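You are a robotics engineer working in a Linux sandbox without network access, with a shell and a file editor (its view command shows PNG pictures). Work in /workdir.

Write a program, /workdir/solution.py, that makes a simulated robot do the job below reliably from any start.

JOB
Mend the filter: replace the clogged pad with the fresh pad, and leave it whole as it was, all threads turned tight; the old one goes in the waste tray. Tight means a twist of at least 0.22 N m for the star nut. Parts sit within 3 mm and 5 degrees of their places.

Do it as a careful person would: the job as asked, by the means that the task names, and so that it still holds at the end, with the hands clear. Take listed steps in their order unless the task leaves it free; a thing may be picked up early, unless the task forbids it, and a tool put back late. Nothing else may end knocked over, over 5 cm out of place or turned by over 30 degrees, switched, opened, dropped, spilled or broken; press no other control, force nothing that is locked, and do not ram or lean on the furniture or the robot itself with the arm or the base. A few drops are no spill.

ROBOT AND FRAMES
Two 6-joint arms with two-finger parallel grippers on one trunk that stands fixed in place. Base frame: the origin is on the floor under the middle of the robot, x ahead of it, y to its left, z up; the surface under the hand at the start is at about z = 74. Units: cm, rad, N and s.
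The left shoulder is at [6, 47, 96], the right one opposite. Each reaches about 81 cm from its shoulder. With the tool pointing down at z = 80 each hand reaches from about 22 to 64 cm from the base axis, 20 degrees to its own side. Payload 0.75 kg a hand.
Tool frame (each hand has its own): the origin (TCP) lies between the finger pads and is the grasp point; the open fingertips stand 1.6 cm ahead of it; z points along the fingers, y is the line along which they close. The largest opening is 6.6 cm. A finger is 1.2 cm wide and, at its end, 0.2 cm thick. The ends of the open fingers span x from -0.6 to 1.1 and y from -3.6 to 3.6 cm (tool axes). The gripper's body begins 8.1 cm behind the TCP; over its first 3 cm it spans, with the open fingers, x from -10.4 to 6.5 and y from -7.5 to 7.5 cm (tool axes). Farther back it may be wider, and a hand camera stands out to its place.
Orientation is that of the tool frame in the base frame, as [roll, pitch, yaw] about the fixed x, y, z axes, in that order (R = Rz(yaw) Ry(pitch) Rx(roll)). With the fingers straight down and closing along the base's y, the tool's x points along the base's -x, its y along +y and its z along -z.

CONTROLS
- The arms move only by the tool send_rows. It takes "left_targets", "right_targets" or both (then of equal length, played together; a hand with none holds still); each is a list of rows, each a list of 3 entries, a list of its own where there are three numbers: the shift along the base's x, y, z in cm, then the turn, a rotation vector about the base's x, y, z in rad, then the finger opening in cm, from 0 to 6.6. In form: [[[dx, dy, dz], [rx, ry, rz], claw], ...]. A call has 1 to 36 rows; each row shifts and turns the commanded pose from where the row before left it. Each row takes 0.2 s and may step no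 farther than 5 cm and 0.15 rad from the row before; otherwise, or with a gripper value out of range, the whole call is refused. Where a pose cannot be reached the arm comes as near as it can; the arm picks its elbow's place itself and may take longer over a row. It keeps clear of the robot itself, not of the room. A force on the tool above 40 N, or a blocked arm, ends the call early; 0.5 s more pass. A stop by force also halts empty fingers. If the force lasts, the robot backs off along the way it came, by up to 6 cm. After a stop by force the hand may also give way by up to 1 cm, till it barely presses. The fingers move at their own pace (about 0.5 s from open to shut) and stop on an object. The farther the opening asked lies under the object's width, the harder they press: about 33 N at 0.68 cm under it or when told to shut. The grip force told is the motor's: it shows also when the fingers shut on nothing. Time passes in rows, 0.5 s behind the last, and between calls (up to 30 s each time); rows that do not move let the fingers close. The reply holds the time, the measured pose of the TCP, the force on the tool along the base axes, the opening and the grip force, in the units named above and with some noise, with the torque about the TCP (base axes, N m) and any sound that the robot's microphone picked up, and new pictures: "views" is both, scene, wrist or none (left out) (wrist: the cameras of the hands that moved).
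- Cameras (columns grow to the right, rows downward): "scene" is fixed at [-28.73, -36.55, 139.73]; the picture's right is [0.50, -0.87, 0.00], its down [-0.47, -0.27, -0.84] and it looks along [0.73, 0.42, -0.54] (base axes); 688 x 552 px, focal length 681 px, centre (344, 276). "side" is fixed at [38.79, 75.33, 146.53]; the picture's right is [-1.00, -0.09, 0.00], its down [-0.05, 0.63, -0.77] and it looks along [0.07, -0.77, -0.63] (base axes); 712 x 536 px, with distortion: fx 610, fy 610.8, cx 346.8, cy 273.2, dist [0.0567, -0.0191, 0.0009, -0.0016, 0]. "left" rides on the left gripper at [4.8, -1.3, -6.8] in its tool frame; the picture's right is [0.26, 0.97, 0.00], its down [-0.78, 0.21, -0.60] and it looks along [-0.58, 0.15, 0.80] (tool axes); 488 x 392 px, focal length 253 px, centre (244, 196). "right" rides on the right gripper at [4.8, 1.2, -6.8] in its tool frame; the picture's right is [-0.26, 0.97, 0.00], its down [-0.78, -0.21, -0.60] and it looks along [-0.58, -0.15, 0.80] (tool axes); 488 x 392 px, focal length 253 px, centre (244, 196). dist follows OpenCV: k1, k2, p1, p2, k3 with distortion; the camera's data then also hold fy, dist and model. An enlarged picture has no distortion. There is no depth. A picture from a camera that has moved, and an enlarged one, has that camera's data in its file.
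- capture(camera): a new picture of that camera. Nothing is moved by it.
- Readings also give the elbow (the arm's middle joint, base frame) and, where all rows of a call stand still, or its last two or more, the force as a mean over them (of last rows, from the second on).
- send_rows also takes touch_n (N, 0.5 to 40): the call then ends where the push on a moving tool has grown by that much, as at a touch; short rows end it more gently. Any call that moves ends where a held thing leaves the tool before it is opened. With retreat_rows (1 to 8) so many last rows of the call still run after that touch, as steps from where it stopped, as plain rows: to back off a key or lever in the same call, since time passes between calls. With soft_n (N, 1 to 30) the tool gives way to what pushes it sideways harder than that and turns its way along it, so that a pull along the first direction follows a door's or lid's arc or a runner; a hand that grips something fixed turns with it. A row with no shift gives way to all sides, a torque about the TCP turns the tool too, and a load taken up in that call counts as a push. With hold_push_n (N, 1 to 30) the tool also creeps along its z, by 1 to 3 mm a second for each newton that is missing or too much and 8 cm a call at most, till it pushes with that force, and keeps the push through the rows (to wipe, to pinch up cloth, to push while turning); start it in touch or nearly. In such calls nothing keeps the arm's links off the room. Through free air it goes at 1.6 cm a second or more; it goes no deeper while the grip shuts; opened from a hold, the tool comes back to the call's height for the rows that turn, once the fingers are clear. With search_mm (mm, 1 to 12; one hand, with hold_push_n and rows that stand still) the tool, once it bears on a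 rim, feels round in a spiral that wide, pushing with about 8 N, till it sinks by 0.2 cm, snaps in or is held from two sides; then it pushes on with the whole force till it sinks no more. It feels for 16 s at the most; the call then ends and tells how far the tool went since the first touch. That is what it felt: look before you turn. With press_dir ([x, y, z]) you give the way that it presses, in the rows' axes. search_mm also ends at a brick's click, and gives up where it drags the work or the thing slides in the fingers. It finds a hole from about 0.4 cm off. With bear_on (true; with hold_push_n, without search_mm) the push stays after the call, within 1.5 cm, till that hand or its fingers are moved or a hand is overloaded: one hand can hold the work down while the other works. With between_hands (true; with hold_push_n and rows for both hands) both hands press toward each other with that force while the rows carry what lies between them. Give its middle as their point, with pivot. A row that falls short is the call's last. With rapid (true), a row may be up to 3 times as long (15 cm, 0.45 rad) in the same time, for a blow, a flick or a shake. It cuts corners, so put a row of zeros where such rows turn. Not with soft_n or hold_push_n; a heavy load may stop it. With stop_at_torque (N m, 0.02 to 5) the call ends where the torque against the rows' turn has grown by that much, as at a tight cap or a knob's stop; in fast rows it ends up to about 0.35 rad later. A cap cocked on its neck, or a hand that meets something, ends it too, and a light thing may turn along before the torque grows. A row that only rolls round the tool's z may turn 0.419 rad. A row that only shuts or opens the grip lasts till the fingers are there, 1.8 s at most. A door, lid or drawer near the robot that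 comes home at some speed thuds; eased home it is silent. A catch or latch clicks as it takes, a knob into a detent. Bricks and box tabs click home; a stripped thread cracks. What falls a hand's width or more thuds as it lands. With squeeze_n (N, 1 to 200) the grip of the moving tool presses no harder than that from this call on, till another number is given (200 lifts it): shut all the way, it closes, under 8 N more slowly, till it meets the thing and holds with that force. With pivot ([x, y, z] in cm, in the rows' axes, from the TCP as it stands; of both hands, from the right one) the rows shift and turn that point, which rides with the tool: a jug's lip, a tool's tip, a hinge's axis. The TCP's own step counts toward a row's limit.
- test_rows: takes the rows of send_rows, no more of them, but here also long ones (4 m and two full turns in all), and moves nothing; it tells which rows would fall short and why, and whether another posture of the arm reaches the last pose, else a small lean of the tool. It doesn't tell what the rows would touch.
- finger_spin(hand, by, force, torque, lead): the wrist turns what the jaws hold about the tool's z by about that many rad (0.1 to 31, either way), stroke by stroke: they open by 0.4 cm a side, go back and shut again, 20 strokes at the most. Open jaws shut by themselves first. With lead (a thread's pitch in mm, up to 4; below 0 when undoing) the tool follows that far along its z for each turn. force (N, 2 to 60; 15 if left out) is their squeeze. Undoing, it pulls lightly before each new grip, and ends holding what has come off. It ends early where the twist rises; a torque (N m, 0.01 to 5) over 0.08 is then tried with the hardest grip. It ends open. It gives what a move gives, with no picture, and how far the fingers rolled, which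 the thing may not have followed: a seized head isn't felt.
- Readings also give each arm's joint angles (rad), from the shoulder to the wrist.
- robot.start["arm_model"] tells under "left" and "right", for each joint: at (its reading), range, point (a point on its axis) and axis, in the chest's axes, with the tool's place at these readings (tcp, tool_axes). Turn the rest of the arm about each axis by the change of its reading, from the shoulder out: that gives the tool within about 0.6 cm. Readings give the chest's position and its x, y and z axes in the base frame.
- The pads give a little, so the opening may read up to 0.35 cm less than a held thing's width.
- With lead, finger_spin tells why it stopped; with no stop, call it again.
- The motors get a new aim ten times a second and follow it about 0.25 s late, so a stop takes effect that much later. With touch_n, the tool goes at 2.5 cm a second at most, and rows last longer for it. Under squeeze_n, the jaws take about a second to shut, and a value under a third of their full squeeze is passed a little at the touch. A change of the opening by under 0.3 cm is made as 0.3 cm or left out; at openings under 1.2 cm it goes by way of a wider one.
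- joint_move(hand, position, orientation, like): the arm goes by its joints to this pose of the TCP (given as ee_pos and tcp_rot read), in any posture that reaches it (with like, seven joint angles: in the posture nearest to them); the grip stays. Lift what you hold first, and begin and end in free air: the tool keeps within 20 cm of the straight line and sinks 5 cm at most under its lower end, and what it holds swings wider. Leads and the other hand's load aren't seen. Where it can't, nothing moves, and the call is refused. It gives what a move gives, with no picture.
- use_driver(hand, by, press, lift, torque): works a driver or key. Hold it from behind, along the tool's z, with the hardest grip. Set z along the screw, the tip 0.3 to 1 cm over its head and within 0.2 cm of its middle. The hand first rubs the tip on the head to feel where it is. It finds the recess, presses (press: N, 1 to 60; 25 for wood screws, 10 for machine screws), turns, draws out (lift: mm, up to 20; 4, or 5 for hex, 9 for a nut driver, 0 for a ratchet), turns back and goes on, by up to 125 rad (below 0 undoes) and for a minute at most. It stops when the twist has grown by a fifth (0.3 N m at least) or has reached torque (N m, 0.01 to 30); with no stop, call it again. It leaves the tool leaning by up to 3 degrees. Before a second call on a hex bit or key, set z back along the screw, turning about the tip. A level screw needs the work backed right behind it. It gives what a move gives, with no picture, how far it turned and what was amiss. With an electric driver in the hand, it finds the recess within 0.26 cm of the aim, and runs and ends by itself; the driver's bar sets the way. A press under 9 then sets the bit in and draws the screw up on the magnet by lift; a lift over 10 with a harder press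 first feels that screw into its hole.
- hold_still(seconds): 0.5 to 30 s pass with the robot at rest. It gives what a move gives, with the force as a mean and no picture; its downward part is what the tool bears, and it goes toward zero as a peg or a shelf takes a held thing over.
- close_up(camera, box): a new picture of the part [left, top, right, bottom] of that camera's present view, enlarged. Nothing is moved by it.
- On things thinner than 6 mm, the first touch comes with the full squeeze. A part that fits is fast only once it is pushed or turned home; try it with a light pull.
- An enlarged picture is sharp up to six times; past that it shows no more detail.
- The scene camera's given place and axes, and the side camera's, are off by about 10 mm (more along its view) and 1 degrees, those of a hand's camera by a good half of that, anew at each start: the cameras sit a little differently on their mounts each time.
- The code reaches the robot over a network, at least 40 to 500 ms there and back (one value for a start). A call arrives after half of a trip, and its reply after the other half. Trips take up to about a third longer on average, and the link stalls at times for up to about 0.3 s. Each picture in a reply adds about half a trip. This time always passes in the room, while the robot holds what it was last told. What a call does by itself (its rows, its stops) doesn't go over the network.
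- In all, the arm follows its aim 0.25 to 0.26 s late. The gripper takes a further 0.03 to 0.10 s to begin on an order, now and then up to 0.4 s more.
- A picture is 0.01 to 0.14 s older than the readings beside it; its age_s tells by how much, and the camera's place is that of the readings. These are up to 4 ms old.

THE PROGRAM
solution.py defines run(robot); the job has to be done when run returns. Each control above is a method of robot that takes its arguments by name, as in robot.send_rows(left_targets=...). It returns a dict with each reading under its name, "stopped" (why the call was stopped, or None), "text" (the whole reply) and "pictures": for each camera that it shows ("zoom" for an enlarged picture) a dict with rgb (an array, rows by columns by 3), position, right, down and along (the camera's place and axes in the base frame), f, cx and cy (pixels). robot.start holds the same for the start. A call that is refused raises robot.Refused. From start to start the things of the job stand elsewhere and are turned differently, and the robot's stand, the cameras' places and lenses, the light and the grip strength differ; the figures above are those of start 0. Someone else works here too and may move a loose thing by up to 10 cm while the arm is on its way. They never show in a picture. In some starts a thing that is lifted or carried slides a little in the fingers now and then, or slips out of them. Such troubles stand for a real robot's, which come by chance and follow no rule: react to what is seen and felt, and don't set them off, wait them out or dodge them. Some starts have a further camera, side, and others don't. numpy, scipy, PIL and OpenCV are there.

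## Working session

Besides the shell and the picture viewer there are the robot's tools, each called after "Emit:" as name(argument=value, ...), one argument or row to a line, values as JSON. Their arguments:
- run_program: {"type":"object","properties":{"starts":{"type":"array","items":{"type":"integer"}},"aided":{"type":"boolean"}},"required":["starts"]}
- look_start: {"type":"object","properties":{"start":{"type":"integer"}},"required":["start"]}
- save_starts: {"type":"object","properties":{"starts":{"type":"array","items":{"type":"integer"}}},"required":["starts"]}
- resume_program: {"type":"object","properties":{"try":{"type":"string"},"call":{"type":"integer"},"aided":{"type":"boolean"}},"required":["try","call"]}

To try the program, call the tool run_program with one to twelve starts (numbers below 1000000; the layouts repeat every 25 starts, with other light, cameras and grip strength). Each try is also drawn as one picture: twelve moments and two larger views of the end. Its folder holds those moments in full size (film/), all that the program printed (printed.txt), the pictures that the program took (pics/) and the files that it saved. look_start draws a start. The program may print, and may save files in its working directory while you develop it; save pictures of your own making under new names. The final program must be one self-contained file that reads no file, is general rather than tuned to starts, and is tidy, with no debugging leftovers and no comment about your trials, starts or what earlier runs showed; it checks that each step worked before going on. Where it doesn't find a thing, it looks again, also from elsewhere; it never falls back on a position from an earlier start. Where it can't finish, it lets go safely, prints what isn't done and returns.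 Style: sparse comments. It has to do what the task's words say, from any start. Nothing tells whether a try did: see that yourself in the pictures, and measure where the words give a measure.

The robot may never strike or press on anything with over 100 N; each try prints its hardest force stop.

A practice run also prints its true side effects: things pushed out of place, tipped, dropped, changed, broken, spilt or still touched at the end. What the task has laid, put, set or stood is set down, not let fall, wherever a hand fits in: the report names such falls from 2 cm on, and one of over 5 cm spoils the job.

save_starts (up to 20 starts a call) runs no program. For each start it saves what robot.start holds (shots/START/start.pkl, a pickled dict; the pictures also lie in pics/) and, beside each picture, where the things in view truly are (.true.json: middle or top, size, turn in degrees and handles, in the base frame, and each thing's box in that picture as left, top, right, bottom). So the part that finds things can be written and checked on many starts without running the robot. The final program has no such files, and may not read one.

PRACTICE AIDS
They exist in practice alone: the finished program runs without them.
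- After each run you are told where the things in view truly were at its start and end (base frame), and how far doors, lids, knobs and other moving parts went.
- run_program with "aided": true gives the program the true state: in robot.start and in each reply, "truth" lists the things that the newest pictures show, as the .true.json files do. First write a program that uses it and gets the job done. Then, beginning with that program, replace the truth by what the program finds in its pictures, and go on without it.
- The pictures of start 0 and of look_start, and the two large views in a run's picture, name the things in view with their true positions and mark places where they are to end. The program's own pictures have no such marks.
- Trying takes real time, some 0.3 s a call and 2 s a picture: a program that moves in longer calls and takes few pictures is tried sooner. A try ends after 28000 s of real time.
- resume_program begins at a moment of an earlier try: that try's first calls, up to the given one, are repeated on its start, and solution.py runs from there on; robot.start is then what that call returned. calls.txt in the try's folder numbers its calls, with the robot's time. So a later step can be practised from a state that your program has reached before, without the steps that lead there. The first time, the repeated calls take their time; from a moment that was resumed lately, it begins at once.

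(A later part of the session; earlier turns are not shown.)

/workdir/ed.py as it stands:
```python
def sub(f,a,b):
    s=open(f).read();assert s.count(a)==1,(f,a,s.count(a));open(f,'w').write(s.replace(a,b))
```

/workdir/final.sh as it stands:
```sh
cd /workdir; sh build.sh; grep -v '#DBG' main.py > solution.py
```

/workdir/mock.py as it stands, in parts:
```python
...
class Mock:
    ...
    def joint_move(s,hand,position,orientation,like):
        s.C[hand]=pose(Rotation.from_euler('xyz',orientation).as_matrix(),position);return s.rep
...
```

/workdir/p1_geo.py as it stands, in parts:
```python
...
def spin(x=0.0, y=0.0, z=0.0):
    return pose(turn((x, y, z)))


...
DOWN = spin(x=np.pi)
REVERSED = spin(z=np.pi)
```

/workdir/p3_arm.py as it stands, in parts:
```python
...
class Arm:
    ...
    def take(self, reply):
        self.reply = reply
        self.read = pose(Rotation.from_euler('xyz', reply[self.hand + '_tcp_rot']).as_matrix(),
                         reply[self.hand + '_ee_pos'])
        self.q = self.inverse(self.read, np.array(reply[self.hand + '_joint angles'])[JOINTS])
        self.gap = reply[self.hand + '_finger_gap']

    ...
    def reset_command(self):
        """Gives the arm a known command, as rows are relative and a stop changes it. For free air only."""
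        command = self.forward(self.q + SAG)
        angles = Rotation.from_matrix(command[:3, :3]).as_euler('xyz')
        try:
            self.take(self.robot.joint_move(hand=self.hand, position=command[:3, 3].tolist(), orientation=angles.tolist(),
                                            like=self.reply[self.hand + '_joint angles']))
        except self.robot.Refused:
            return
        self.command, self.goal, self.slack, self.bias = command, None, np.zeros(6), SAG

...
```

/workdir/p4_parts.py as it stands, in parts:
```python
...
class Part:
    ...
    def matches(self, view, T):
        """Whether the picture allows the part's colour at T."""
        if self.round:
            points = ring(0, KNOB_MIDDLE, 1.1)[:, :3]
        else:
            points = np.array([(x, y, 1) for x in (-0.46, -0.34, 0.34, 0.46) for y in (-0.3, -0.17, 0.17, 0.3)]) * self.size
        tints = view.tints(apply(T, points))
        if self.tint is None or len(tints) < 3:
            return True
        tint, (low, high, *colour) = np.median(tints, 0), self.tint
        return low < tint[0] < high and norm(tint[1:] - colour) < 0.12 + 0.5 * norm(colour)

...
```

```bash
cd /workdir; sed -n 1050,1580p solution.py
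```

```text
            found = part.fit([view], part.pose, spread, 400)
            if not arm.finger_marks:
                arm.mark_fingers()
            if found.quality > FAIR_FIT:
                arm.note(view, found)
                part.pose, misfits = arm.calibrate(part.pose)
        arm.calibrated = np.sum(np.less(misfits, 4)) >= 4
        if not arm.calibrated:
            arm.offsets, arm.mount_error = np.zeros(6), np.zeros(6)
        return arm.calibrated


# ---------------------------------------------------------------- handling

HAND = np.array([(x, y, -8.1) for x in np.linspace(-10.4, 6.5, 7) for y in np.linspace(-7.5, 7.5, 6)]
                + [(x, y, -5.9) for x in (4, 5.7) for y in (-2, 0, 2)]
                + [(FINGER_X + k * (0.5 + 0.3 * t), side * (3.55 + 0.47 * t), TIP - t)
                   for t in (0, 1.5, 3, 4.5, 6) for k in (-1, 1) for side in (-1, 1)])
WORKSPACE = (57.0, 60.0)
LEANS = (-40 * DEG, 50 * DEG)
SWING = 2.7
NUT_CLAW = 5.2
BARRED = 100


class Handler(Bench):
    """Chooses grips and places, and carries parts."""

    def __init__(self, robot):
        super().__init__(robot)
        self.missed = []

    def obstacles(self, *ignored):
        found = [(np.eye(4), STAND)]
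        if not any(thing is self.foot or thing in self.stack for thing in ignored):
            found.append((self.foot.pose, box(LENGTH + 1, 5.8, 0, 12.0)))
        return found + [(thing.pose, thing.solid) for thing in self.lying() if thing not in ignored]

    def strain(self, arm, tool, obstacles):
        """How unwelcome a tool pose is for its reach, room, earlier misses and wrist angles."""
        points = apply(tool, HAND)
        room = min(distance_to(points, T, solid) for T, solid in obstacles)
        misses = sum(norm(step_between(T, tool) * (3, 3, 3, 1, 1, 1)) < 1.2 for T in self.missed)
        bend, twist = arm.bend(tool), abs(arm.twist(tool))
        return (2 * max(arm.stretch(tool) - EASY_REACH, 0) ** 2 + 4 * max(2.0 - room, 0) ** 2 + 2 * misses
                + 30 * max(abs(bend - 1.25) - 0.8, 0) + 0.2 * twist + BARRED * (twist > SWING))

    def strains(self, arm, part, T, obstacles):
        """The strain of each grip (rows) and turn (columns) on the part at T."""
        return np.array([[awkward + self.strain(arm, T @ R @ grip, obstacles) for R in part.turns()]
                         for awkward, grip in part.grips])

    def checked_strains(self, arm, part, T, obstacles):
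        """Bars awkward grips on the filter, and those that the robot refuses near its stand."""
        strains = self.strains(arm, part, T, obstacles)
        for k, j in np.argwhere(strains < BARRED):
            awkward, grip = part.grips[k]
            tool = arm.leaned(T @ part.turns()[j] @ grip)
            if T[2, 3] > TABLE + 3 and awkward > 1.5:
                strains[k, j] += BARRED
            elif distance_to(apply(tool, HAND), np.eye(4), STAND) < 3 and not arm.reaches(tool):
                strains[k, j] += BARRED
        return strains

    def taking(self, arm, part):
        return self.checked_strains(arm, part, part.pose, self.obstacles(part))

    def giving(self, arm, part, place, into):
        return self.checked_strains(arm, part, place, self.obstacles(into, *[part] * (part not in self.stack)))

    def best_grip(self, arm, part, place, into):
        """(strain, grip, end pose) of the easiest way for this arm to take the part to a place."""
        here, there = self.taking(arm, part), self.giving(arm, part, place, into)
        total = here[:, :, None] + there[:, None, :]
        if into is self.foot and part in self.plates:
            total += 3 * (1 - np.eye(2))  # a plate goes back the same way round
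        k, first, last = np.unravel_index(total.argmin(), total.shape)
        turns = part.turns()
        return total.min(), turns[first] @ part.grips[k][1], place @ turns[last] @ inv(turns[first])

    def free_spot(self, part, legs):
        """(strain, place) of the handiest place on the bare table for these (arm, strain of each grip) legs."""
        obstacles, arms = self.obstacles(*[part] * (part not in self.stack)), [arm for arm, _ in legs]
        outline = np.vstack([rectangle(part.size[0], part.size[1] + 2, 0)[::2, :3], (0, 0, 0)])
        spots = []
        for x, y in np.mgrid[24:55:2, -58:59:2].reshape(2, -1).T:
            stretch = {arm: arm.stretch(shift(x, y, TABLE + 2) @ DOWN) for arm in self.arms}
            if max(stretch[arm] for arm in arms) > EASY_REACH + 12:
                continue
            cost = 0.1 * apart(shift(x, y), self.foot.pose)
            cost += 0.3 * sum(max(s - 55 if arm in arms else 70 - s, 0) for arm, s in stretch.items())
            for yaw in np.arange(0, np.pi, np.pi / (1 if part.round else 2 if len(arms) == 1 else 6)):
                T = upright(x, y, yaw)
                points = apply(T, outline)
                room = min(distance_to(points, P, solid) for P, solid in obstacles)
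                if room > 1.5 and (np.abs(points[:, :2]) < WORKSPACE).all():
                    spots.append((cost + 0.6 * max(3 - room, 0), T))
        if not spots:
            raise Trouble(f'there is no room for the {part.name}')
        best = (np.inf,)
        for cost, T in sorted(spots, key=lambda spot: spot[0])[:400]:
            if cost + sum(np.min(other_end) for _, other_end in legs) > best[0]:
                break
            strain = sum((other_end + self.strains(arm, part, T, obstacles).min(1)).min() for arm, other_end in legs)
            best = min(best, (cost + strain, strain, T), key=lambda spot: spot[0])
        return best[1:]

    def reach_round(self, arm, part, tool, depth):
        """Lowers the open fingers round a part to this pose, after a last look from depth above."""
        self.missed.append(tool)
        before, back = part.pose, UP if part.round else part.pose[:3, 2]
        arm.travel(arm.leaned(shift(*back * (depth + 0.3)) @ tool),
                   claw=NUT_CLAW if part.round and part in self.stack else OPEN)
        self.sight(arm.look(), part, (0.7, 0.7, 1.5, 0.25, 0.25, 0.15))
        moved = part.pose @ inv(before)
        if part.round:
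            moved = shift(*apply(part.pose, UP * KNOB_MIDDLE) - apply(before, UP * KNOB_MIDDLE))
        goal = arm.leaned(moved @ tool)
        arm.settle(shift(*back * depth) @ goal, 0.15, 0.45, 0.8, 4)
        arm.move(goal, speed=0.6)
        arm.settle(goal, 0.35, 0.3, 0.18, 2)
        if arm.miss(goal)[0][2] < -0.55:
            raise Mishap(f'the fingers did not get round the {part.name}')

    def grasp(self, arm, part):
        arm.fingers(0)
        held = inv(arm.tool) @ part.pose
        if not -0.5 < arm.gap - part.size[np.abs(held[1, :3]).argmax()] < 0.2:
            raise Mishap(f'the fingers did not close on the {part.name}')
        arm.load, arm.held, arm.held_gap, self.missed = part, held, arm.gap, []
        arm.relax()

    def lift(self, arm):
        part = arm.load
        if part in self.stack:
            arm.rise(self.foot.pose[2, 3] + STUD_TOP + 1.5 - part.pose[2, 3], 1.0)
            self.unstack(part)
        else:
            under = STAND[1, 0] + 2.5 - apply(part.pose, part.hull)[:, 0].min()
            if under > 0:
                arm.move(shift(z=0.8) @ arm.tool, shift(under, 0, 0.8) @ arm.tool, speed=1.0)
            arm.rise(2.0, 1.0)
        self.sight_load(arm)

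    def pick(self, arm, part, place, into=None):
        """Picks a part up in the way that suits a place, and returns the pose it is to have there."""
        self.locate(arm, part)
        _, grip, place = self.best_grip(arm, part, place, into)
        self.reach_round(arm, part, part.pose @ grip, part.size[2] + 0.4)
        self.grasp(arm, part)
        self.lift(arm)
        return place

    def release(self, arm):
        part, arm.load = arm.load, None
        part.pose = levelled(arm.tool @ arm.held)
        arm.relax()
        arm.fingers(NUT_CLAW if part.round else OPEN)

    def put(self, arm, place, into=None, blind=False):
        part = arm.load

        def goal(height):
            T = arm.leaned(place @ inv(arm.held))
            return shift(z=height + part.lowest(place) - part.lowest(T @ arm.held)) @ T

        arm.travel(goal(4.0))
        if not blind:
            self.sight_load(arm, into)
        arm.settle(goal(4.0), 0.3, 1.0, 1.0, 3)
        arm.move(goal(-0.3), speed=0.8)
        if not blind and arm.miss(goal(0))[0][2] < -0.7:
            raise Mishap(f'something lies in the way of the {part.name}')
        self.release(arm)
        arm.rise(4.0)

    def put_aside(self, arm, blind=False):
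        """Lays the load on a free spot, as nearly upright as the hand can lean."""
        lean = np.clip(np.arctan2(-arm.held[0, 2], -arm.held[2, 2]), *LEANS)
        resting = pose((spin(y=lean) @ DOWN @ arm.held)[:3, :3])
        resting = shift(z=-arm.load.lowest(resting)) @ resting
        as_held = replace(arm.load, grips=[(0, resting @ inv(arm.held))])
        _, spot = self.free_spot(as_held, [(arm, 0)])
        R = as_held.turns()[self.strains(arm, as_held, spot, self.obstacles()).argmin()]
        self.put(arm, spot @ R @ resting, blind=blind)

    def set_aside(self, part):
        if part in self.stack:
            part.pose = self.foot.pose @ part.seat
        arm, strains = self.taker_of(part)
        self.put(arm, self.pick(arm, part, self.free_spot(part, [(arm, strains)])[1]))

    def turn_up(self, nut):
        """Turns a fallen nut toward upright, about the line between the fingers."""
        top, obstacles, options = nut.pose[:3, 2], self.obstacles(nut), []
        on_filter = nut.lowest(nut.pose) > TABLE + 3
        step = 30 if abs(top[2]) > 0.9 else 90 if on_filter and abs(top[2]) < 0.3 else 180
        for yaw in np.arctan2(top[1], top[0]) + np.arange(0, 360, step) * DEG:
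            tilt = np.arctan2(top[:2] @ heading(yaw), top[2])
            for lean in np.linspace(*LEANS, 10):
                tool = shift(*apply(nut.pose, UP * KNOB_MIDDLE)) @ spin(z=yaw) @ spin(y=lean) @ fingertips(0, -0.5)
                cost = 8 * abs(lean - tilt - np.clip(lean - tilt, *LEANS)) + abs(lean - tilt / 2)
                if on_filter:
                    cost = 20 * abs(tool[:3, 1] @ self.foot.pose[:3, 0]) + abs(lean)  # between barb and stud
                options += [(cost + self.strain(arm, tool, obstacles) + 3 * (arm is not self.main), arm, tool)
                            for arm in self.arms]
        for _, arm, tool in sorted(options, key=lambda option: option[0])[:20]:
            if arm.reaches(arm.leaned(tool)):
                break
        else:
            raise Trouble('a star nut lies out of reach')
        self.prepare(arm)
        self.use(arm)
        self.reach_round(arm, nut, tool, 3.4)
        self.grasp(arm, nut)
        self.lift(arm)
        self.put_aside(arm)
        self.lose(nut)

    def drag_clear(self, part):
        """Slides a plate that is hard to get round to a better place, with the fingertips pressed on its top."""
        obstacles, ways = self.obstacles(part), []
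        outline = rectangle(*part.size[:2], 0)[:, :3]
        for way in (length * heading(k * DEG) for length in (4, 7, 10) for k in range(0, 360, 30)):
            swept = np.vstack([apply(shift(*way * t) @ part.pose, outline) for t in (0.4, 0.7, 1)])
            if min(distance_to(swept, *obstacle) for obstacle in obstacles[1:]) > 0.3:
                strain = min(self.strains(arm, part, shift(*way) @ part.pose, obstacles).min() for arm in self.arms)
                ways.append((strain + 0.3 * norm(way), way))
        presses = replace(part, grips=[(abs(lean), spin(z=np.pi / 2) @ fingertips(0, part.size[2], lean))
                                       for lean in (0, 0.3, -0.3, 0.6, -0.6)])
        strains = np.array([self.checked_strains(arm, presses, part.pose, obstacles) for arm in self.arms])
        if not ways or strains.min() > BARRED:
            raise Trouble(f'the {part.name} lies out of reach')
        way = min(ways, key=lambda option: option[0])[1]
        hand, k, j = np.unravel_index(strains.argmin(), strains.shape)
        arm, self.missed = self.arms[hand], []
        self.locate(arm, part)
        before, tool = part.pose, part.pose @ part.turns()[j] @ presses.grips[k][1]
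        arm.travel(arm.leaned(shift(z=3) @ tool), claw=OPEN)
        arm.move(arm.leaned(shift(z=0.5) @ tool), speed=0.6)
        arm.send([(arm.command, OPEN)] * 8 + arm.rows_to([shift(*way) @ arm.tool], 0.6, OPEN),
                 hold_push_n=4, press_dir=[0, 0, -1])
        arm.retreat(CRUISE)
        part.pose = shift(*way) @ before
        self.locate(arm, part)
        if apart(before, part.pose) < 1:
            raise Mishap(f'the {part.name} does not slide')

    def taker_of(self, part):
        """The arm that picks the part up most easily, and the strain of each grip."""
        arms = [self.main] if part in self.stack else self.arms
        return min(((arm, self.taking(arm, part).min(1)) for arm in arms),
                   key=lambda leg: leg[1].min() - (leg[0] is self.main))

    def arm_for(self, part, place, into, arms):
        """The one of these arms that takes the part to a place; None if it first had to be moved elsewhere."""
        direct = {arm: self.best_grip(arm, part, place, into)[0] for arm in arms
                  if arm is self.main or part not in self.stack}
        arm = min(direct, key=direct.get)
        if direct[arm] < 4:
            return arm
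        first = self.taker_of(part)
        if first[1].min() + 5 * len(self.missed) > 25 and not part.round and part not in self.stack:
            self.drag_clear(part)
            return None
        last = min(((other, self.giving(other, part, place, into).min(1)) for other in arms),
                   key=lambda leg: leg[1].min())
        strain, spot = self.free_spot(part, [first, last])
        if direct[arm] < strain + 3 or apart(spot, part.pose) < 2 and not self.missed:
            return arm
        self.put(first[0], self.pick(first[0], part, spot))
        return None


# ---------------------------------------------------------------- the job

LEAD = PITCH * SWING / np.pi
SEARCH = [shift()] * 2 + [shift(*0.18 * heading(k * DEG)) for k in (0, 180, 90, 270, 45, 225, 135, 315)]
MOST_SLIDE = 4.0
TIGHT, AIMED_TORQUE = 0.38, 0.47  # N m as read, which includes the wrist's friction


class Job(Handler):
    def __init__(self, robot):
        super().__init__(robot)
        self.origin, self.within_reach, self.discarded = None, False, False

    def bring_near(self):
        """Draws the filter a little closer by its stack of plates, if a nut is too far to turn."""
        arm = self.main
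        self.locate(arm, self.foot)
        if self.origin is None:
            self.origin = self.foot.pose
        way = min(self.nut_stretch(arm) - EASY_REACH + 0.3, MOST_SLIDE - apart(self.origin, self.foot.pose))
        if way > 0.9:
            tool = min((self.foot.pose @ R @ fingertips(0, 6.1) for R in self.foot.turns()),
                       key=lambda T: abs(arm.twist(T)))
            self.reach_round(arm, self.foot, tool, 4.2)
            arm.fingers(0)
            if arm.gap < 5.3:
                raise Mishap('the fingers did not close on the filter')
            held, bias = inv(arm.tool) @ self.foot.pose, arm.bias
            goal = shift(*way * heading(arm.bearing(self.foot.pose))) @ arm.tool
            arm.move(goal, speed=0.4)
            arm.settle(goal, 0.5, 0.6, 0.6, 3)
            arm.bias, self.foot.pose = bias, levelled(arm.tool @ held)
            arm.relax()
            arm.fingers(OPEN)
            arm.rise(7.0)
        self.within_reach = True

    def thread(self, arm, place):
        """Slides the load down over its stud or studs."""
        part = arm.load
        turns = part.turns() if part.round else [part.turned_like(np.eye(4), inv(self.foot.pose) @ place)]

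        def goals(height):
            return [self.foot.pose @ shift(part.seat[0, 3], 0, height) @ R @ inv(arm.held) for R in turns]

        def goal(height):
            return min(goals(height), key=lambda T: abs(wrap(yaw_of(T) - yaw_of(arm.tool))))

        def passes(height, aside):
            arm.move(aside @ goal(height - 0.9), speed=0.4)
            return arm.miss(goal(height))[0][2] > 0.4

        def feel_past(height):
            for aside in SEARCH:
                arm.move(goal(height + 1.3))
                self.sight_load(arm)
                arm.move(aside @ goal(height + 0.6), speed=0.4)
                arm.settle(aside @ goal(height + 0.45), 0.08, 0.3, 0.3, 5)
                if passes(height, aside):
                    return
            raise Mishap(f'the {part.name} does not go on')

        # A nut is first held beside its stud, so that one picture shows both.
        starts = [T @ shift(-2.5 * part.round) for T in goals(STUD_TOP + 2)]
        arm.travel(min(starts, key=lambda T: abs(arm.twist(T)) + 2 * max(arm.stretch(T) - EASY_REACH, 0)))
        view = self.sight_load(arm, self.foot)
        if part.round:
            self.refine_studs(view, [part.seat[0, 3]], (0.1, 0.1, 0.2, 0.25, 0.25, 0.08))
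        feel_past(STUD_TOP)
        if not part.round and not passes(NUT_SEAT, shift()):
            feel_past(NUT_SEAT)
        seat = part.seat[2, 3] + THREAD * part.round
        arm.move(goal(seat - 0.3), speed=0.8)
        if arm.miss(goal(seat))[0][2] < -0.6:
            raise Mishap(f'the {part.name} sticks on its way down')
        self.restack(self.stack + [part])
        self.release(arm)

    def go_to_nut(self, nut, twist):
        arm = self.main
        height = 0 if nut.pose is None or nut in self.tight else np.clip(self.off_seat(nut)[2], 0, THREAD)
        self.locate(arm, nut)
        nut.pose = shift(z=height) @ nut.pose
        self.reach_round(arm, nut, arm.over(apply(nut.pose, (0, 0, 2.5)), twist), 2.9)

    def regrip(self, nut, twist):
        """Closes the fingers on a nut on its stud with the wrist at this angle; returns its height over its seat."""
        arm = self.main
        arm.roll(twist - arm.twist(arm.tool))
        self.sight(arm.look(), nut, (0.5, 0.5, 7, 0.2, 0.2, 0.15))
        arm.settle(arm.over(apply(nut.pose, (0, 0, 2.5)), twist), 0.16, 0.35, 0.35, 4)
        self.grasp(arm, nut)
        return self.off_seat(nut)[2]

    def unscrew(self, nut):
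        arm, undone = self.main, 0.0
        self.go_to_nut(nut, SWING)
        for _ in range(20):
            undone = max(undone, self.regrip(nut, SWING) - 0.2) + LEAD
            arm.roll(-2 * SWING, LEAD)
            nut.pose = levelled(arm.tool @ arm.held)
            if undone >= THREAD:
                before = arm.tool
                arm.rise(0.6)
                if arm.tool[2, 3] > before[2, 3] + 0.25:
                    self.lift(arm)
                    return
            self.release(arm)
        raise Trouble('a star nut does not come off')

    def screw_down(self, nut):
        arm = self.main
        if apart(arm.tool, self.foot.pose @ nut.seat) > 1 or arm.tool[2, 3] > nut.pose[2, 3] + 3.2:
            self.go_to_nut(nut, -SWING)
        for _ in range(20):
            height = self.regrip(nut, -SWING)
            if not arm.roll(2 * SWING, -LEAD - 0.3, 0.1 if height < 0.35 else 0.4, stop_at_torque=0.2):
                break
            self.release(arm)
        else:
            raise Trouble('a star nut does not get tight')
        torque = 0.0
        for _ in range(20):
            arm.roll(0.03)
            torque = max(torque, arm.reply[arm.hand + '_ft_torque'][2])
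            if torque >= AIMED_TORQUE:
                break
        self.release(arm)
        arm.retreat(CRUISE)
        if torque < TIGHT:
            raise Mishap('a star nut is not tight yet')
        if height > 0.45:
            self.take_off(nut)
            raise Mishap('a star nut jammed above its seat')
        self.tight.append(nut)

    def in_tray(self, part):
        return bool((np.abs(apply(inv(self.tray.pose) @ part.pose, part.hull)) < (9, 5.5, 2.8)).all())

    def take_off(self, part):
        if part.round:
            self.unscrew(part)
            self.put_aside(self.main)
        elif part is self.clogged:
            self.discard()
        else:
            self.set_aside(part)

    def discard(self):
        pad, floor = self.clogged, shift(z=0.4)
        if pad in self.stack:
            pad.pose = self.foot.pose @ pad.seat
        if self.in_tray(pad):
            for thing in (self.tray, pad):
                self.locate(self.nearest(pad.pose), thing)
            self.discarded = self.in_tray(pad)
            return
        arm = self.arm_for(pad, self.tray.pose @ floor, self.tray, self.arms)
        if arm:
            self.locate(arm, self.tray)
            self.put(arm, self.pick(arm, pad, self.tray.pose @ floor, self.tray), self.tray)

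    def put_on(self, part):
        if self.arm_for(part, self.foot.pose @ part.seat, self.foot, [self.main]):
            self.sight_studs()
            self.thread(self.main, self.pick(self.main, part, self.foot.pose @ part.seat, self.foot))
            if not part.round:
                self.main.rise(self.foot.pose[2, 3] + STUD_TOP + 3.5 - self.main.tool[2, 3])

    def step(self):
        """Does the next thing that the job needs; returns False when nothing is left."""
        if self.lost:
            self.find(self.lost[0])
            return True
        astray = [thing for thing in self.lying() if thing.seat is not None and self.is_astray(thing)]
        slack = [nut for nut in self.nuts if nut in self.stack and nut not in self.tight]
        if not self.within_reach:
            self.bring_near()
        elif astray:
            part = max(astray, key=lambda part: part.pose[2, 3])
            (self.turn_up if part.round else self.set_aside)(part)
        elif self.stack != self.wanted[:len(self.stack)]:
            self.take_off(self.stack[-1])
        elif not self.discarded:
            self.discard()
        elif slack:
            self.screw_down(slack[0])
        elif len(self.stack) < len(self.wanted):
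            self.put_on(self.wanted[len(self.stack)])
        elif len(self.tight) < 2 * len(self.nuts):
            self.screw_down(self.tight[-2])  # each nut eases the other
        else:
            self.use(None)
            return False
        return True

    def recover(self):
        """Empties the hands and lifts them clear."""
        for arm in self.arms:
            part = arm.load
            if part and arm.holds() and part not in self.stack:
                arm.retreat(CRUISE)
                self.put_aside(arm, blind=True)
            elif part:
                self.release(arm)
            elif arm.claw == 0:
                arm.fingers(min(max(arm.gap + 1.7, NUT_CLAW), OPEN))
            if part and part not in self.lost:
                self.lost.append(part)
            arm.retreat(CRUISE)

    def work(self):
        upset, setbacks = False, Counter()
        for _ in range(150):
            try:
                if upset:
                    self.recover()
                upset = False
                if not self.step():
                    return
            except (Mishap, self.robot.Refused) as mishap:
                upset, stage = True, (len(self.stack), self.discarded)
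                setbacks[stage] += 1
                if setbacks[stage] > 8:
                    raise Trouble(str(mishap)) from mishap
                print(f'Trying again: {mishap}.')
        raise Trouble('it makes no headway')

    def give_up(self):
        for _ in range(3):
            with suppress(Mishap, Trouble, self.robot.Refused):
                self.recover()
                self.use(None)
                break
        undone = ['the clogged pad is not in the waste tray'] * (not self.discarded)
        undone += [f'the {part.name} is not on the filter' for part in self.wanted if part not in self.stack]
        undone += ['the star nuts are not both made tight'] * (len(set(self.tight)) < len(self.nuts))
        print('Not done: ' + '; '.join(undone or ['the last check of the nuts']) + '.')


def run(robot):
    job = Job(robot)
    try:
        job.work()
    except Trouble as trouble:
        print(f'Giving up: {trouble}.')
        job.give_up()
    else:
        print('The filter has the fresh pad and tight nuts; the clogged pad lies in the waste tray.')
```

```bash
cd /workdir; cat > /tmp/e1.py <<'EOF'
import sys
sys.path.insert(0,'/workdir')
from ed import sub
sub('p1_geo.py', "REVERSED = spin(z=np.pi)\n", "")
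sub('p3_arm.py', """            self.take(self.robot.joint_move(hand=self.hand, position=command[:3, 3].tolist(), orientation=angles.tolist(),
                                            like=self.reply[self.hand + '_joint angles']))""",
"""            self.take(self.robot.joint_move(hand=self.hand, position=command[:3, 3].tolist(),
                                            orientation=angles.tolist(), like=self.reply[self.hand + '_joint angles']))""")
sub('p4_parts.py', """            points = np.array([(x, y, 1) for x in (-0.46, -0.34, 0.34, 0.46) for y in (-0.3, -0.17, 0.17, 0.3)]) * self.size
""", """            points = np.array([(x, y, 1) for x in (-0.46, -0.34, 0.34, 0.46) for y in (-0.3, -0.17, 0.17, 0.3)])
            points *= self.size
""")
EOF
python3 /tmp/e1.py; cat build.sh; grep -n REVERSED *.py | head; sh final.sh; awk 'length>120{print FILENAME": "FNR": "$0}' solution.py; python3 -c "import solution"; python3 -m pyflakes solution.py 2>/dev/null; tail -c 300 p2_vis.py | cat -A | tail -3; tail -c 200 p4_parts.py | cat -A | tail -4
```

```text
cd /workdir; cat p[0-9]_*.py > main.py
main.py:109:REVERSED = spin(z=np.pi)
solution.py:109:REVERSED = spin(z=np.pi)
            if norm(a - b) < 0.7 and TABLE < a[2] < TABLE + 15:$
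                found.append((-norm(a - b), shift(*(a + b) / 2)))$
    return distinct(found, 5)$
def distance_to(points, T, solid):$
    local = apply(inv(T), points)$
    return norm(local - np.clip(local, *solid)).min()$
$
```

```bash
cd /workdir; python3 - <<'EOF'
import glob
fs=sorted(glob.glob('p[0-9]_*.py'))
for i,f in enumerate(fs):
    s=open(f).read().strip('\n')
    open(f,'w').write(('\n\n' if i else '')+s+'\n')
EOF
sh final.sh; grep -n -B4 -A2 '^# -----' solution.py | head -80; awk 'length>120' solution.py; python3 -c "import solution"; wc -l solution.py; cp solution.py /tmp/sol_v1.py
```

```text
28-class Trouble(Exception):
29-    """A step that could not be done."""
30-
31-
32:# ---------------------------------------------------------------- geometry
33-
34-def turn(v):
--
107-
108-DOWN = spin(x=np.pi)
109-
110-
111:# ---------------------------------------------------------------- shapes
112-
113-def box(length, width, low, high, x=0.0, y=0.0):
--
175-            free &= ~((enter < leave) & (leave > 0) & (enter < 1))
176-        return points[free], edges[free, 3:]
177-
178-
179:# ---------------------------------------------------------------- pictures
180-
181-class View:
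--
357-                found.append((-norm(a - b), shift(*(a + b) / 2)))
358-    return distinct(found, 5)
359-
360-
361:# ---------------------------------------------------------------- arms
362-
363-JOINTS = [0, 1, 3, 4, 5, 6]
--
646-        root = np.linalg.cholesky(np.linalg.inv(covariance)).T
647-        self.sightings.append((view.q, inv(view.camera) @ found.pose, root))
648-
649-
650:# ---------------------------------------------------------------- parts
651-
652-LENGTH = 12.4
--
782-    local = apply(inv(T), points)
783-    return norm(local - np.clip(local, *solid)).min()
784-
785-
786:# ---------------------------------------------------------------- seeing
787-
788-GOOD_FIT, FAIR_FIT = 0.63, 0.45
--
1058-            arm.offsets, arm.mount_error = np.zeros(6), np.zeros(6)
1059-        return arm.calibrated
1060-
1061-
1062:# ---------------------------------------------------------------- handling
1063-
1064-HAND = np.array([(x, y, -8.1) for x in np.linspace(-10.4, 6.5, 7) for y in np.linspace(-7.5, 7.5, 6)]
--
1320-        self.put(first[0], self.pick(first[0], part, spot))
1321-        return None
1322-
1323-
1324:# ---------------------------------------------------------------- the job
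1325-
1326-LEAD = PITCH * SWING / np.pi
1572 solution.py
```

Emit:
run_program(
  starts=[52,54,55,56,60,63,64,66,67,74,51,58],
)

```text
start 52: the program ran to its end; ended at 1343 s after 878 calls; force stops 0; side effects: none; picture: runs/024_start52/film.png
truly, at the start (base frame, cm): filter foot middle [46.4, 10.3, 79.7], turned -78.0 degrees; fresh pad middle [21.8, -4.8, 74.4], turned 153.0 degrees; collector plate middle [46.4, 10.3, 79.1], turned -78.0 degrees; feed plate middle [46.4, 10.3, 80.5], turned -78.0 degrees; coarse pad middle [46.4, 10.3, 81.6], turned -78.0 degrees; head plate middle [46.4, 10.3, 83.9], turned -78.0 degrees; star nut middle [45.4, 15.0, 84.6], turned -78.0 degrees; star nut middle [47.5, 5.7, 84.6], turned -78.0 degrees; clogged pad middle [46.4, 10.3, 77.9], turned -78.0 degrees; scrap top [47.1, -17.2, 74.4], turned 92.0 degrees; waste tray middle [47.1, -17.2, 75.4], turned 92.0 degrees
truly, at the end (base frame, cm): filter foot middle [45.4, 11.2, 79.7], turned -77.0 degrees; fresh pad middle [45.4, 11.3, 77.9], turned -77.0 degrees; collector plate middle [45.4, 11.3, 79.1], turned -77.0 degrees; feed plate middle [45.3, 11.3, 80.5], turned -77.0 degrees; coarse pad middle [45.3, 11.3, 81.6], turned -77.0 degrees; head plate middle [45.5, 11.3, 83.9], turned -77.0 degrees; star nut middle [44.4, 15.9, 84.6], turned -89.0 degrees; star nut middle [46.5, 6.5, 84.6], turned -114.0 degrees; clogged pad middle [46.9, -17.4, 74.8], turned 92.0 degrees; scrap top [47.1, -17.2, 74.4], turned 92.0 degrees; waste tray middle [47.1, -17.2, 75.4], turned 92.0 degrees
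Trying again: the star nut is not where it should be.
The filter has the fresh pad and tight nuts; the clogged pad lies in the waste tray.

start 54: the program ran to its end; ended at 1480 s after 1032 calls; force stops 0; side effects: none; picture: runs/024_start54/film.png
truly, at the start (base frame, cm): filter foot middle [38.3, 6.8, 79.7], turned -97.0 degrees; fresh pad middle [30.0, -21.7, 74.4], turned -72.0 degrees; collector plate middle [38.3, 6.8, 79.1], turned -97.0 degrees; feed plate middle [38.3, 6.8, 80.5], turned -97.0 degrees; coarse pad middle [38.3, 6.8, 81.6], turned -97.0 degrees; head plate middle [38.3, 6.8, 83.9], turned -97.0 degrees; star nut middle [38.9, 11.6, 84.6], turned -97.0 degrees; star nut middle [37.7, 2.1, 84.6], turned -97.0 degrees; clogged pad middle [38.3, 6.8, 77.9], turned -97.0 degrees; scrap top [52.0, -20.0, 74.4], turned -90.0 degrees; waste tray middle [52.0, -20.0, 75.4], turned -90.0 degrees; filter leaflet middle [71.9, 17.0, 87.3], turned -89.0 degrees
truly, at the end (base frame, cm): filter foot middle [38.2, 6.9, 79.7], turned -98.0 degrees; fresh pad middle [38.2, 6.9, 77.9], turned -98.0 degrees; collector plate middle [38.1, 7.0, 79.1], turned -98.0 degrees; feed plate middle [38.3, 6.8, 80.5], turned -97.0 degrees; coarse pad middle [38.1, 7.0, 81.6], turned -97.0 degrees; head plate middle [38.1, 7.0, 83.9], turned -98.0 degrees; star nut middle [38.8, 11.6, 84.6], turned 29.0 degrees; star nut middle [37.6, 2.1, 84.6], turned 10.0 degrees; clogged pad middle [52.1, -20.1, 74.8], turned -90.0 degrees; scrap top [52.0, -20.0, 74.4], turned -90.0 degrees; waste tray middle [52.0, -20.0, 75.4], turned -90.0 degrees
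Trying again: the clogged pad is not where it should be.
Trying again: the clogged pad is not where it should be.
The filter has the fresh pad and tight nuts; the clogged pad lies in the waste tray.

start 55: the program ran to its end; ended at 1148 s after 736 calls; force stops 0; side effects: none; picture: runs/024_start55/film.png
truly, at the start (base frame, cm): filter foot middle [40.8, 18.2, 79.7], turned -66.0 degrees; fresh pad middle [34.2, -15.3, 74.4], turned 161.0 degrees; collector plate middle [40.8, 18.2, 79.1], turned -66.0 degrees; feed plate middle [40.8, 18.2, 80.5], turned -66.0 degrees; coarse pad middle [40.8, 18.2, 81.6], turned -66.0 degrees; head plate middle [40.8, 18.2, 83.9], turned -66.0 degrees; star nut middle [38.8, 22.6, 84.6], turned -66.0 degrees; star nut middle [42.8, 13.8, 84.6], turned -66.0 degrees; clogged pad middle [40.8, 18.2, 77.9], turned -66.0 degrees; scrap top [52.0, -15.0, 74.4], turned -90.0 degrees; waste tray middle [52.0, -15.0, 75.4], turned -90.0 degrees
truly, at the end (base frame, cm): filter foot middle [40.7, 18.3, 79.7], turned -66.0 degrees; fresh pad middle [40.6, 18.3, 77.9], turned -66.0 degrees; collector plate middle [40.6, 18.3, 79.1], turned -66.0 degrees; feed plate middle [40.6, 18.4, 80.5], turned -66.0 degrees; coarse pad middle [40.6, 18.3, 81.6], turned -65.0 degrees; head plate middle [40.7, 18.4, 83.9], turned -66.0 degrees; star nut middle [38.7, 22.7, 84.6], turned -80.0 degrees; star nut middle [42.7, 13.9, 84.6], turned -2.0 degrees; clogged pad middle [51.7, -15.0, 74.8], turned -90.0 degrees; scrap top [52.0, -15.0, 74.4], turned -90.0 degrees; waste tray middle [52.0, -15.0, 75.4], turned -90.0 degrees
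The filter has the fresh pad and tight nuts; the clogged pad lies in the waste tray.

start 56: the program ran to its end; ended at 1735 s after 945 calls; force stops 0; side effects: none; picture: runs/024_start56/film.png
truly, at the start (base frame, cm): filter foot middle [49.6, 16.3, 79.7], turned -110.0 degrees; fresh pad middle [33.2, -18.0, 74.4], turned 10.0 degrees; collector plate middle [49.6, 16.3, 79.1], turned -110.0 degrees; feed plate middle [49.6, 16.3, 80.5], turned -110.0 degrees; coarse pad middle [49.6, 16.3, 81.6], turned -110.0 degrees; head plate middle [49.6, 16.3, 83.9], turned -110.0 degrees; star nut middle [51.2, 20.8, 84.6], turned -110.0 degrees; star nut middle [48.0, 11.8, 84.6], turned -110.0 degrees; clogged pad middle [49.6, 16.3, 77.9], turned -110.0 degrees; scrap top [57.0, -20.0, 74.4], turned -90.0 degrees; waste tray middle [57.0, -20.0, 75.4], turned -90.0 degrees
truly, at the end (base frame, cm): filter foot middle [49.6, 16.4, 79.7], turned -110.0 degrees; fresh pad middle [49.6, 16.5, 77.9], turned 70.0 degrees; collector plate middle [49.6, 16.5, 79.1], turned -110.0 degrees; feed plate middle [49.6, 16.5, 80.5], turned -110.0 degrees; coarse pad middle [49.7, 16.4, 81.6], turned -110.0 degrees; head plate middle [49.5, 16.5, 83.9], turned -110.0 degrees; star nut middle [51.2, 20.9, 84.6], turned 85.0 degrees; star nut middle [47.9, 11.8, 84.6], turned -32.0 degrees; clogged pad middle [56.9, -20.2, 74.8], turned -90.0 degrees; scrap top [57.3, -19.8, 74.4], turned -90.0 degrees
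Trying again: the feed plate does not go on.
The filter has the fresh pad and tight nuts; the clogged pad lies in the waste tray.

start 60: the program ran to its end; ended at 1264 s after 893 calls; force stops 0; side effects: none; picture: runs/024_start60/film.png
truly, at the start (base frame, cm): filter foot middle [45.2, 2.1, 79.7], turned -107.0 degrees; fresh pad middle [39.1, -22.6, 74.4], turned 155.0 degrees; collector plate middle [45.2, 2.1, 79.1], turned -107.0 degrees; feed plate middle [45.2, 2.1, 80.5], turned -107.0 degrees; coarse pad middle [45.2, 2.1, 81.6], turned -107.0 degrees; head plate middle [45.2, 2.1, 83.9], turned -107.0 degrees; star nut middle [46.6, 6.7, 84.6], turned -107.0 degrees; star nut middle [43.8, -2.5, 84.6], turned -107.0 degrees; clogged pad middle [45.2, 2.1, 77.9], turned -107.0 degrees; scrap top [57.0, -25.0, 74.4], turned -90.0 degrees; waste tray middle [57.0, -25.0, 75.4], turned -90.0 degrees
truly, at the end (base frame, cm): filter foot middle [42.6, 4.9, 79.7], turned -106.0 degrees; fresh pad middle [42.5, 5.0, 77.9], turned -106.0 degrees; collector plate middle [42.7, 4.9, 79.1], turned -106.0 degrees; feed plate middle [42.6, 4.9, 80.5], turned -106.0 degrees; coarse pad middle [42.6, 5.0, 81.6], turned -106.0 degrees; head plate middle [42.6, 5.0, 83.9], turned -106.0 degrees; star nut middle [43.9, 9.5, 84.6], turned 3.0 degrees; star nut middle [41.3, 0.3, 84.6], turned -123.0 degrees; clogged pad middle [56.9, -24.9, 74.8], turned -90.0 degrees; scrap top [57.0, -25.0, 74.4], turned -90.0 degrees; waste tray middle [57.0, -25.0, 75.4], turned -90.0 degrees
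Trying again: the star nut slipped out of the fingers.
Trying again: the feed plate slipped out of the fingers.
The filter has the fresh pad and tight nuts; the clogged pad lies in the waste tray.

start 63: the program ran to its end; ended at 1511 s after 1068 calls; force stops 0; side effects: none; picture: runs/024_start63/film.png
truly, at the start (base frame, cm): filter foot middle [46.3, 3.4, 79.7], turned -111.0 degrees; fresh pad middle [28.4, -8.5, 74.4], turned 124.0 degrees; collector plate middle [46.3, 3.4, 79.1], turned -111.0 degrees; feed plate middle [46.3, 3.4, 80.5], turned -111.0 degrees; coarse pad middle [46.3, 3.4, 81.6], turned -111.0 degrees; head plate middle [46.3, 3.4, 83.9], turned -111.0 degrees; star nut middle [48.0, 7.8, 84.6], turned -111.0 degrees; star nut middle [44.6, -1.1, 84.6], turned -111.0 degrees; clogged pad middle [46.3, 3.4, 77.9], turned -111.0 degrees; scrap top [54.8, -17.2, 74.4], turned 11.0 degrees; waste tray middle [54.8, -17.2, 75.4], turned 11.0 degrees
truly, at the end (base frame, cm): filter foot middle [43.8, 5.9, 79.7], turned -110.0 degrees; fresh pad middle [43.9, 5.9, 77.9], turned 70.0 degrees; collector plate middle [43.9, 5.8, 79.1], turned -110.0 degrees; feed plate middle [43.8, 5.8, 80.5], turned -110.0 degrees; coarse pad middle [43.9, 5.9, 81.6], turned -109.0 degrees; head plate middle [43.9, 5.8, 83.9], turned -110.0 degrees; star nut middle [45.4, 10.4, 84.6], turned -138.0 degrees; star nut middle [42.2, 1.4, 84.6], turned 77.0 degrees; clogged pad middle [54.7, -17.3, 74.8], turned -170.0 degrees; scrap top [54.8, -17.2, 74.4], turned 10.0 degrees; waste tray middle [54.8, -17.2, 75.4], turned 10.0 degrees
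The filter has the fresh pad and tight nuts; the clogged pad lies in the waste tray.

start 64: the program ran to its end; ended at 1198 s after 669 calls; force stops 0; side effects: none; picture: runs/024_start64/film.png
truly, at the start (base frame, cm): filter foot middle [37.6, -0.7, 79.7], turned -97.0 degrees; fresh pad middle [54.5, -9.3, 74.4], turned -101.0 degrees; collector plate middle [37.6, -0.7, 79.1], turned -97.0 degrees; feed plate middle [37.6, -0.7, 80.5], turned -97.0 degrees; coarse pad middle [37.6, -0.7, 81.6], turned -97.0 degrees; head plate middle [37.6, -0.7, 83.9], turned -97.0 degrees; star nut middle [38.1, 4.0, 84.6], turned -97.0 degrees; star nut middle [37.0, -5.5, 84.6], turned -97.0 degrees; clogged pad middle [37.6, -0.7, 77.9], turned -97.0 degrees; scrap top [52.0, -30.0, 74.4], turned -90.0 degrees; waste tray middle [52.0, -30.0, 75.4], turned -90.0 degrees
truly, at the end (base frame, cm): filter foot middle [35.2, -3.7, 79.7], turned -96.0 degrees; fresh pad middle [35.2, -3.7, 77.9], turned -95.0 degrees; collector plate middle [35.2, -3.8, 79.1], turned -96.0 degrees; feed plate middle [35.1, -3.7, 80.5], turned -95.0 degrees; coarse pad middle [35.1, -3.8, 81.6], turned -96.0 degrees; head plate middle [35.1, -3.6, 83.9], turned -95.0 degrees; star nut middle [35.7, 1.1, 84.6], turned 9.0 degrees; star nut middle [34.8, -8.5, 84.6], turned -54.0 degrees; clogged pad middle [52.0, -30.2, 74.8], turned -90.0 degrees; scrap top [52.0, -30.0, 74.4], turned -90.0 degrees; waste tray middle [52.0, -30.0, 75.4], turned -90.0 degrees
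The filter has the fresh pad and tight nuts; the clogged pad lies in the waste tray.

start 66: the program ran to its end; ended at 1152 s after 796 calls; force stops 0; side effects: none; picture: runs/024_start66/film.png
truly, at the start (base frame, cm): filter foot middle [54.9, 25.8, 79.7], turned -56.0 degrees; fresh pad middle [36.4, -2.5, 74.4], turned -56.0 degrees; collector plate middle [54.9, 25.8, 79.1], turned -56.0 degrees; feed plate middle [54.9, 25.8, 80.5], turned -56.0 degrees; coarse pad middle [54.9, 25.8, 81.6], turned -56.0 degrees; head plate middle [54.9, 25.8, 83.9], turned -56.0 degrees; star nut middle [52.2, 29.8, 84.6], turned -56.0 degrees; star nut middle [57.6, 21.9, 84.6], turned -56.0 degrees; clogged pad middle [54.9, 25.8, 77.9], turned -56.0 degrees; scrap top [52.0, -2.8, 74.4], turned -98.0 degrees; waste tray middle [52.0, -2.8, 75.4], turned -98.0 degrees
truly, at the end (base frame, cm): filter foot middle [54.0, 25.7, 79.7], turned -57.0 degrees; fresh pad middle [54.1, 25.7, 77.9], turned -57.0 degrees; collector plate middle [53.9, 25.8, 79.1], turned -57.0 degrees; feed plate middle [53.9, 25.7, 80.5], turned -57.0 degrees; coarse pad middle [53.9, 25.8, 81.6], turned -57.0 degrees; head plate middle [54.0, 25.8, 83.9], turned -57.0 degrees; star nut middle [51.4, 29.8, 84.6], turned -169.0 degrees; star nut middle [56.7, 21.7, 84.6], turned 66.0 degrees; clogged pad middle [52.0, -2.8, 74.8], turned 82.0 degrees; scrap top [52.0, -2.8, 74.4], turned -98.0 degrees
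The filter has the fresh pad and tight nuts; the clogged pad lies in the waste tray.

start 67: the program ran to its end; ended at 1208 s after 895 calls; force stops 0; side effects: none; picture: runs/024_start67/film.png
truly, at the start (base frame, cm): filter foot middle [46.4, 5.7, 79.7], turned -107.0 degrees; fresh pad middle [27.1, -20.0, 74.4], turned 137.0 degrees; collector plate middle [46.4, 5.7, 79.1], turned -107.0 degrees; feed plate middle [46.4, 5.7, 80.5], turned -107.0 degrees; coarse pad middle [46.4, 5.7, 81.6], turned -107.0 degrees; head plate middle [46.4, 5.7, 83.9], turned -107.0 degrees; star nut middle [47.8, 10.3, 84.6], turned -107.0 degrees; star nut middle [45.0, 1.1, 84.6], turned -107.0 degrees; clogged pad middle [46.4, 5.7, 77.9], turned -107.0 degrees; scrap top [52.0, -30.0, 74.4], turned -90.0 degrees; waste tray middle [52.0, -30.0, 75.4], turned -90.0 degrees
truly, at the end (base frame, cm): filter foot middle [44.9, 7.2, 79.7], turned -106.0 degrees; fresh pad middle [45.0, 7.2, 77.9], turned 74.0 degrees; collector plate middle [44.8, 7.3, 79.1], turned -106.0 degrees; feed plate middle [44.8, 7.3, 80.5], turned -107.0 degrees; coarse pad middle [44.9, 7.3, 81.6], turned -106.0 degrees; head plate middle [44.9, 7.3, 83.9], turned -107.0 degrees; star nut middle [46.2, 11.8, 84.6], turned 4.0 degrees; star nut middle [43.5, 2.6, 84.6], turned -122.0 degrees; clogged pad middle [52.0, -30.0, 74.8], turned -90.0 degrees; scrap top [52.0, -30.0, 74.4], turned -90.0 degrees; waste tray middle [52.0, -30.0, 75.4], turned -90.0 degrees
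The filter has the fresh pad and tight nuts; the clogged pad lies in the waste tray.

start 74: the program ran to its end; ended at 1252 s after 816 calls; force stops 0; side effects: none; picture: runs/024_start74/film.png
truly, at the start (base frame, cm): filter foot middle [37.2, 6.5, 79.7], turned -96.0 degrees; fresh pad middle [25.0, -16.5, 74.4], turned -79.0 degrees; collector plate middle [37.2, 6.5, 79.1], turned -96.0 degrees; feed plate middle [37.2, 6.5, 80.5], turned -96.0 degrees; coarse pad middle [37.2, 6.5, 81.6], turned -96.0 degrees; head plate middle [37.2, 6.5, 83.9], turned -96.0 degrees; star nut middle [37.6, 11.3, 84.6], turned -96.0 degrees; star nut middle [36.7, 1.7, 84.6], turned -96.0 degrees; clogged pad middle [37.2, 6.5, 77.9], turned -96.0 degrees; scrap top [52.0, -20.0, 74.4], turned -90.0 degrees; waste tray middle [52.0, -20.0, 75.4], turned -90.0 degrees
truly, at the end (base frame, cm): filter foot middle [37.2, 6.5, 79.7], turned -96.0 degrees; fresh pad middle [37.2, 6.5, 77.9], turned -96.0 degrees; collector plate middle [37.3, 6.5, 79.1], turned -96.0 degrees; feed plate middle [37.2, 6.5, 80.5], turned -96.0 degrees; coarse pad middle [37.2, 6.5, 81.6], turned -96.0 degrees; head plate middle [37.2, 6.6, 83.9], turned -96.0 degrees; star nut middle [37.7, 11.3, 84.6], turned 23.0 degrees; star nut middle [36.7, 1.7, 84.6], turned -46.0 degrees; clogged pad middle [52.1, -20.0, 74.8], turned -89.0 degrees; scrap top [52.0, -20.0, 74.4], turned -90.0 degrees; waste tray middle [52.0, -20.0, 75.4], turned -90.0 degrees
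Trying again: the clogged pad slipped out of the fingers.
The filter has the fresh pad and tight nuts; the clogged pad lies in the waste tray.

start 51: the program ran to its end; ended at 1772 s after 625 calls; force stops 0; side effects: none; picture: runs/024_start51/film.png
truly, at the start (base frame, cm): filter foot middle [47.8, 15.2, 79.7], turned -138.0 degrees; fresh pad middle [47.3, -3.9, 74.4], turned -5.0 degrees; collector plate middle [47.8, 15.2, 79.1], turned -138.0 degrees; feed plate middle [47.8, 15.2, 80.5], turned -138.0 degrees; coarse pad middle [47.8, 15.2, 81.6], turned -138.0 degrees; head plate middle [47.8, 15.2, 83.9], turned -138.0 degrees; star nut middle [51.4, 18.3, 84.6], turned -138.0 degrees; star nut middle [44.2, 12.0, 84.6], turned -138.0 degrees; clogged pad middle [47.8, 15.2, 77.9], turned -138.0 degrees; scrap top [36.4, -15.8, 74.4], turned -1.0 degrees; waste tray middle [36.4, -15.8, 75.4], turned -1.0 degrees
truly, at the end (base frame, cm): filter foot middle [47.6, 15.5, 79.7], turned -138.0 degrees; fresh pad middle [47.5, 15.4, 77.9], turned 42.0 degrees; collector plate middle [47.6, 15.3, 79.1], turned -138.0 degrees; feed plate middle [47.6, 15.3, 80.5], turned -138.0 degrees; coarse pad middle [47.7, 15.4, 81.6], turned -138.0 degrees; head plate middle [33.9, 30.0, 75.8], turned -179.0 degrees; star nut middle [34.1, 20.1, 75.1], turned -80.0 degrees; star nut middle [45.4, 32.0, 75.1], turned 53.0 degrees; clogged pad middle [36.7, -15.8, 74.8], turned -1.0 degrees; scrap top [36.4, -15.8, 74.4], turned -1.0 degrees; waste tray middle [36.4, -15.8, 75.4], turned -1.0 degrees
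Trying again: the head plate is not where it should be.
Giving up: the head plate is nowhere to be seen.
Not done: the head plate is not on the filter; the star nut is not on the filter; the star nut is not on the filter; the star nuts are not both made tight.

start 58: the program ran to its end; ended at 1199 s after 800 calls; force stops 0; side effects: none; picture: runs/024_start58/film.png
truly, at the start (base frame, cm): filter foot middle [52.5, 13.9, 79.7], turned -141.0 degrees; fresh pad middle [38.6, -11.0, 74.4], turned 81.0 degrees; collector plate middle [52.5, 13.9, 79.1], turned -141.0 degrees; feed plate middle [52.5, 13.9, 80.5], turned -141.0 degrees; coarse pad middle [52.5, 13.9, 81.6], turned -141.0 degrees; head plate middle [52.5, 13.9, 83.9], turned -141.0 degrees; star nut middle [56.2, 16.9, 84.6], turned -141.0 degrees; star nut middle [48.8, 10.8, 84.6], turned -141.0 degrees; clogged pad middle [52.5, 13.9, 77.9], turned -141.0 degrees; scrap top [58.0, -13.9, 74.4], turned -116.0 degrees
truly, at the end (base frame, cm): filter foot middle [51.8, 14.4, 79.7], turned -141.0 degrees; fresh pad middle [51.8, 14.3, 77.9], turned -140.0 degrees; collector plate middle [51.8, 14.2, 79.1], turned -141.0 degrees; feed plate middle [51.8, 14.4, 80.5], turned -140.0 degrees; coarse pad middle [51.9, 14.3, 81.6], turned -141.0 degrees; head plate middle [51.8, 14.2, 83.9], turned -141.0 degrees; star nut middle [55.6, 17.4, 84.6], turned -90.0 degrees; star nut middle [48.1, 11.3, 84.6], turned -156.0 degrees; clogged pad middle [58.2, -13.9, 74.8], turned 64.0 degrees; scrap top [58.0, -13.9, 74.4], turned -116.0 degrees
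The filter has the fresh pad and tight nuts; the clogged pad lies in the waste tray.
```

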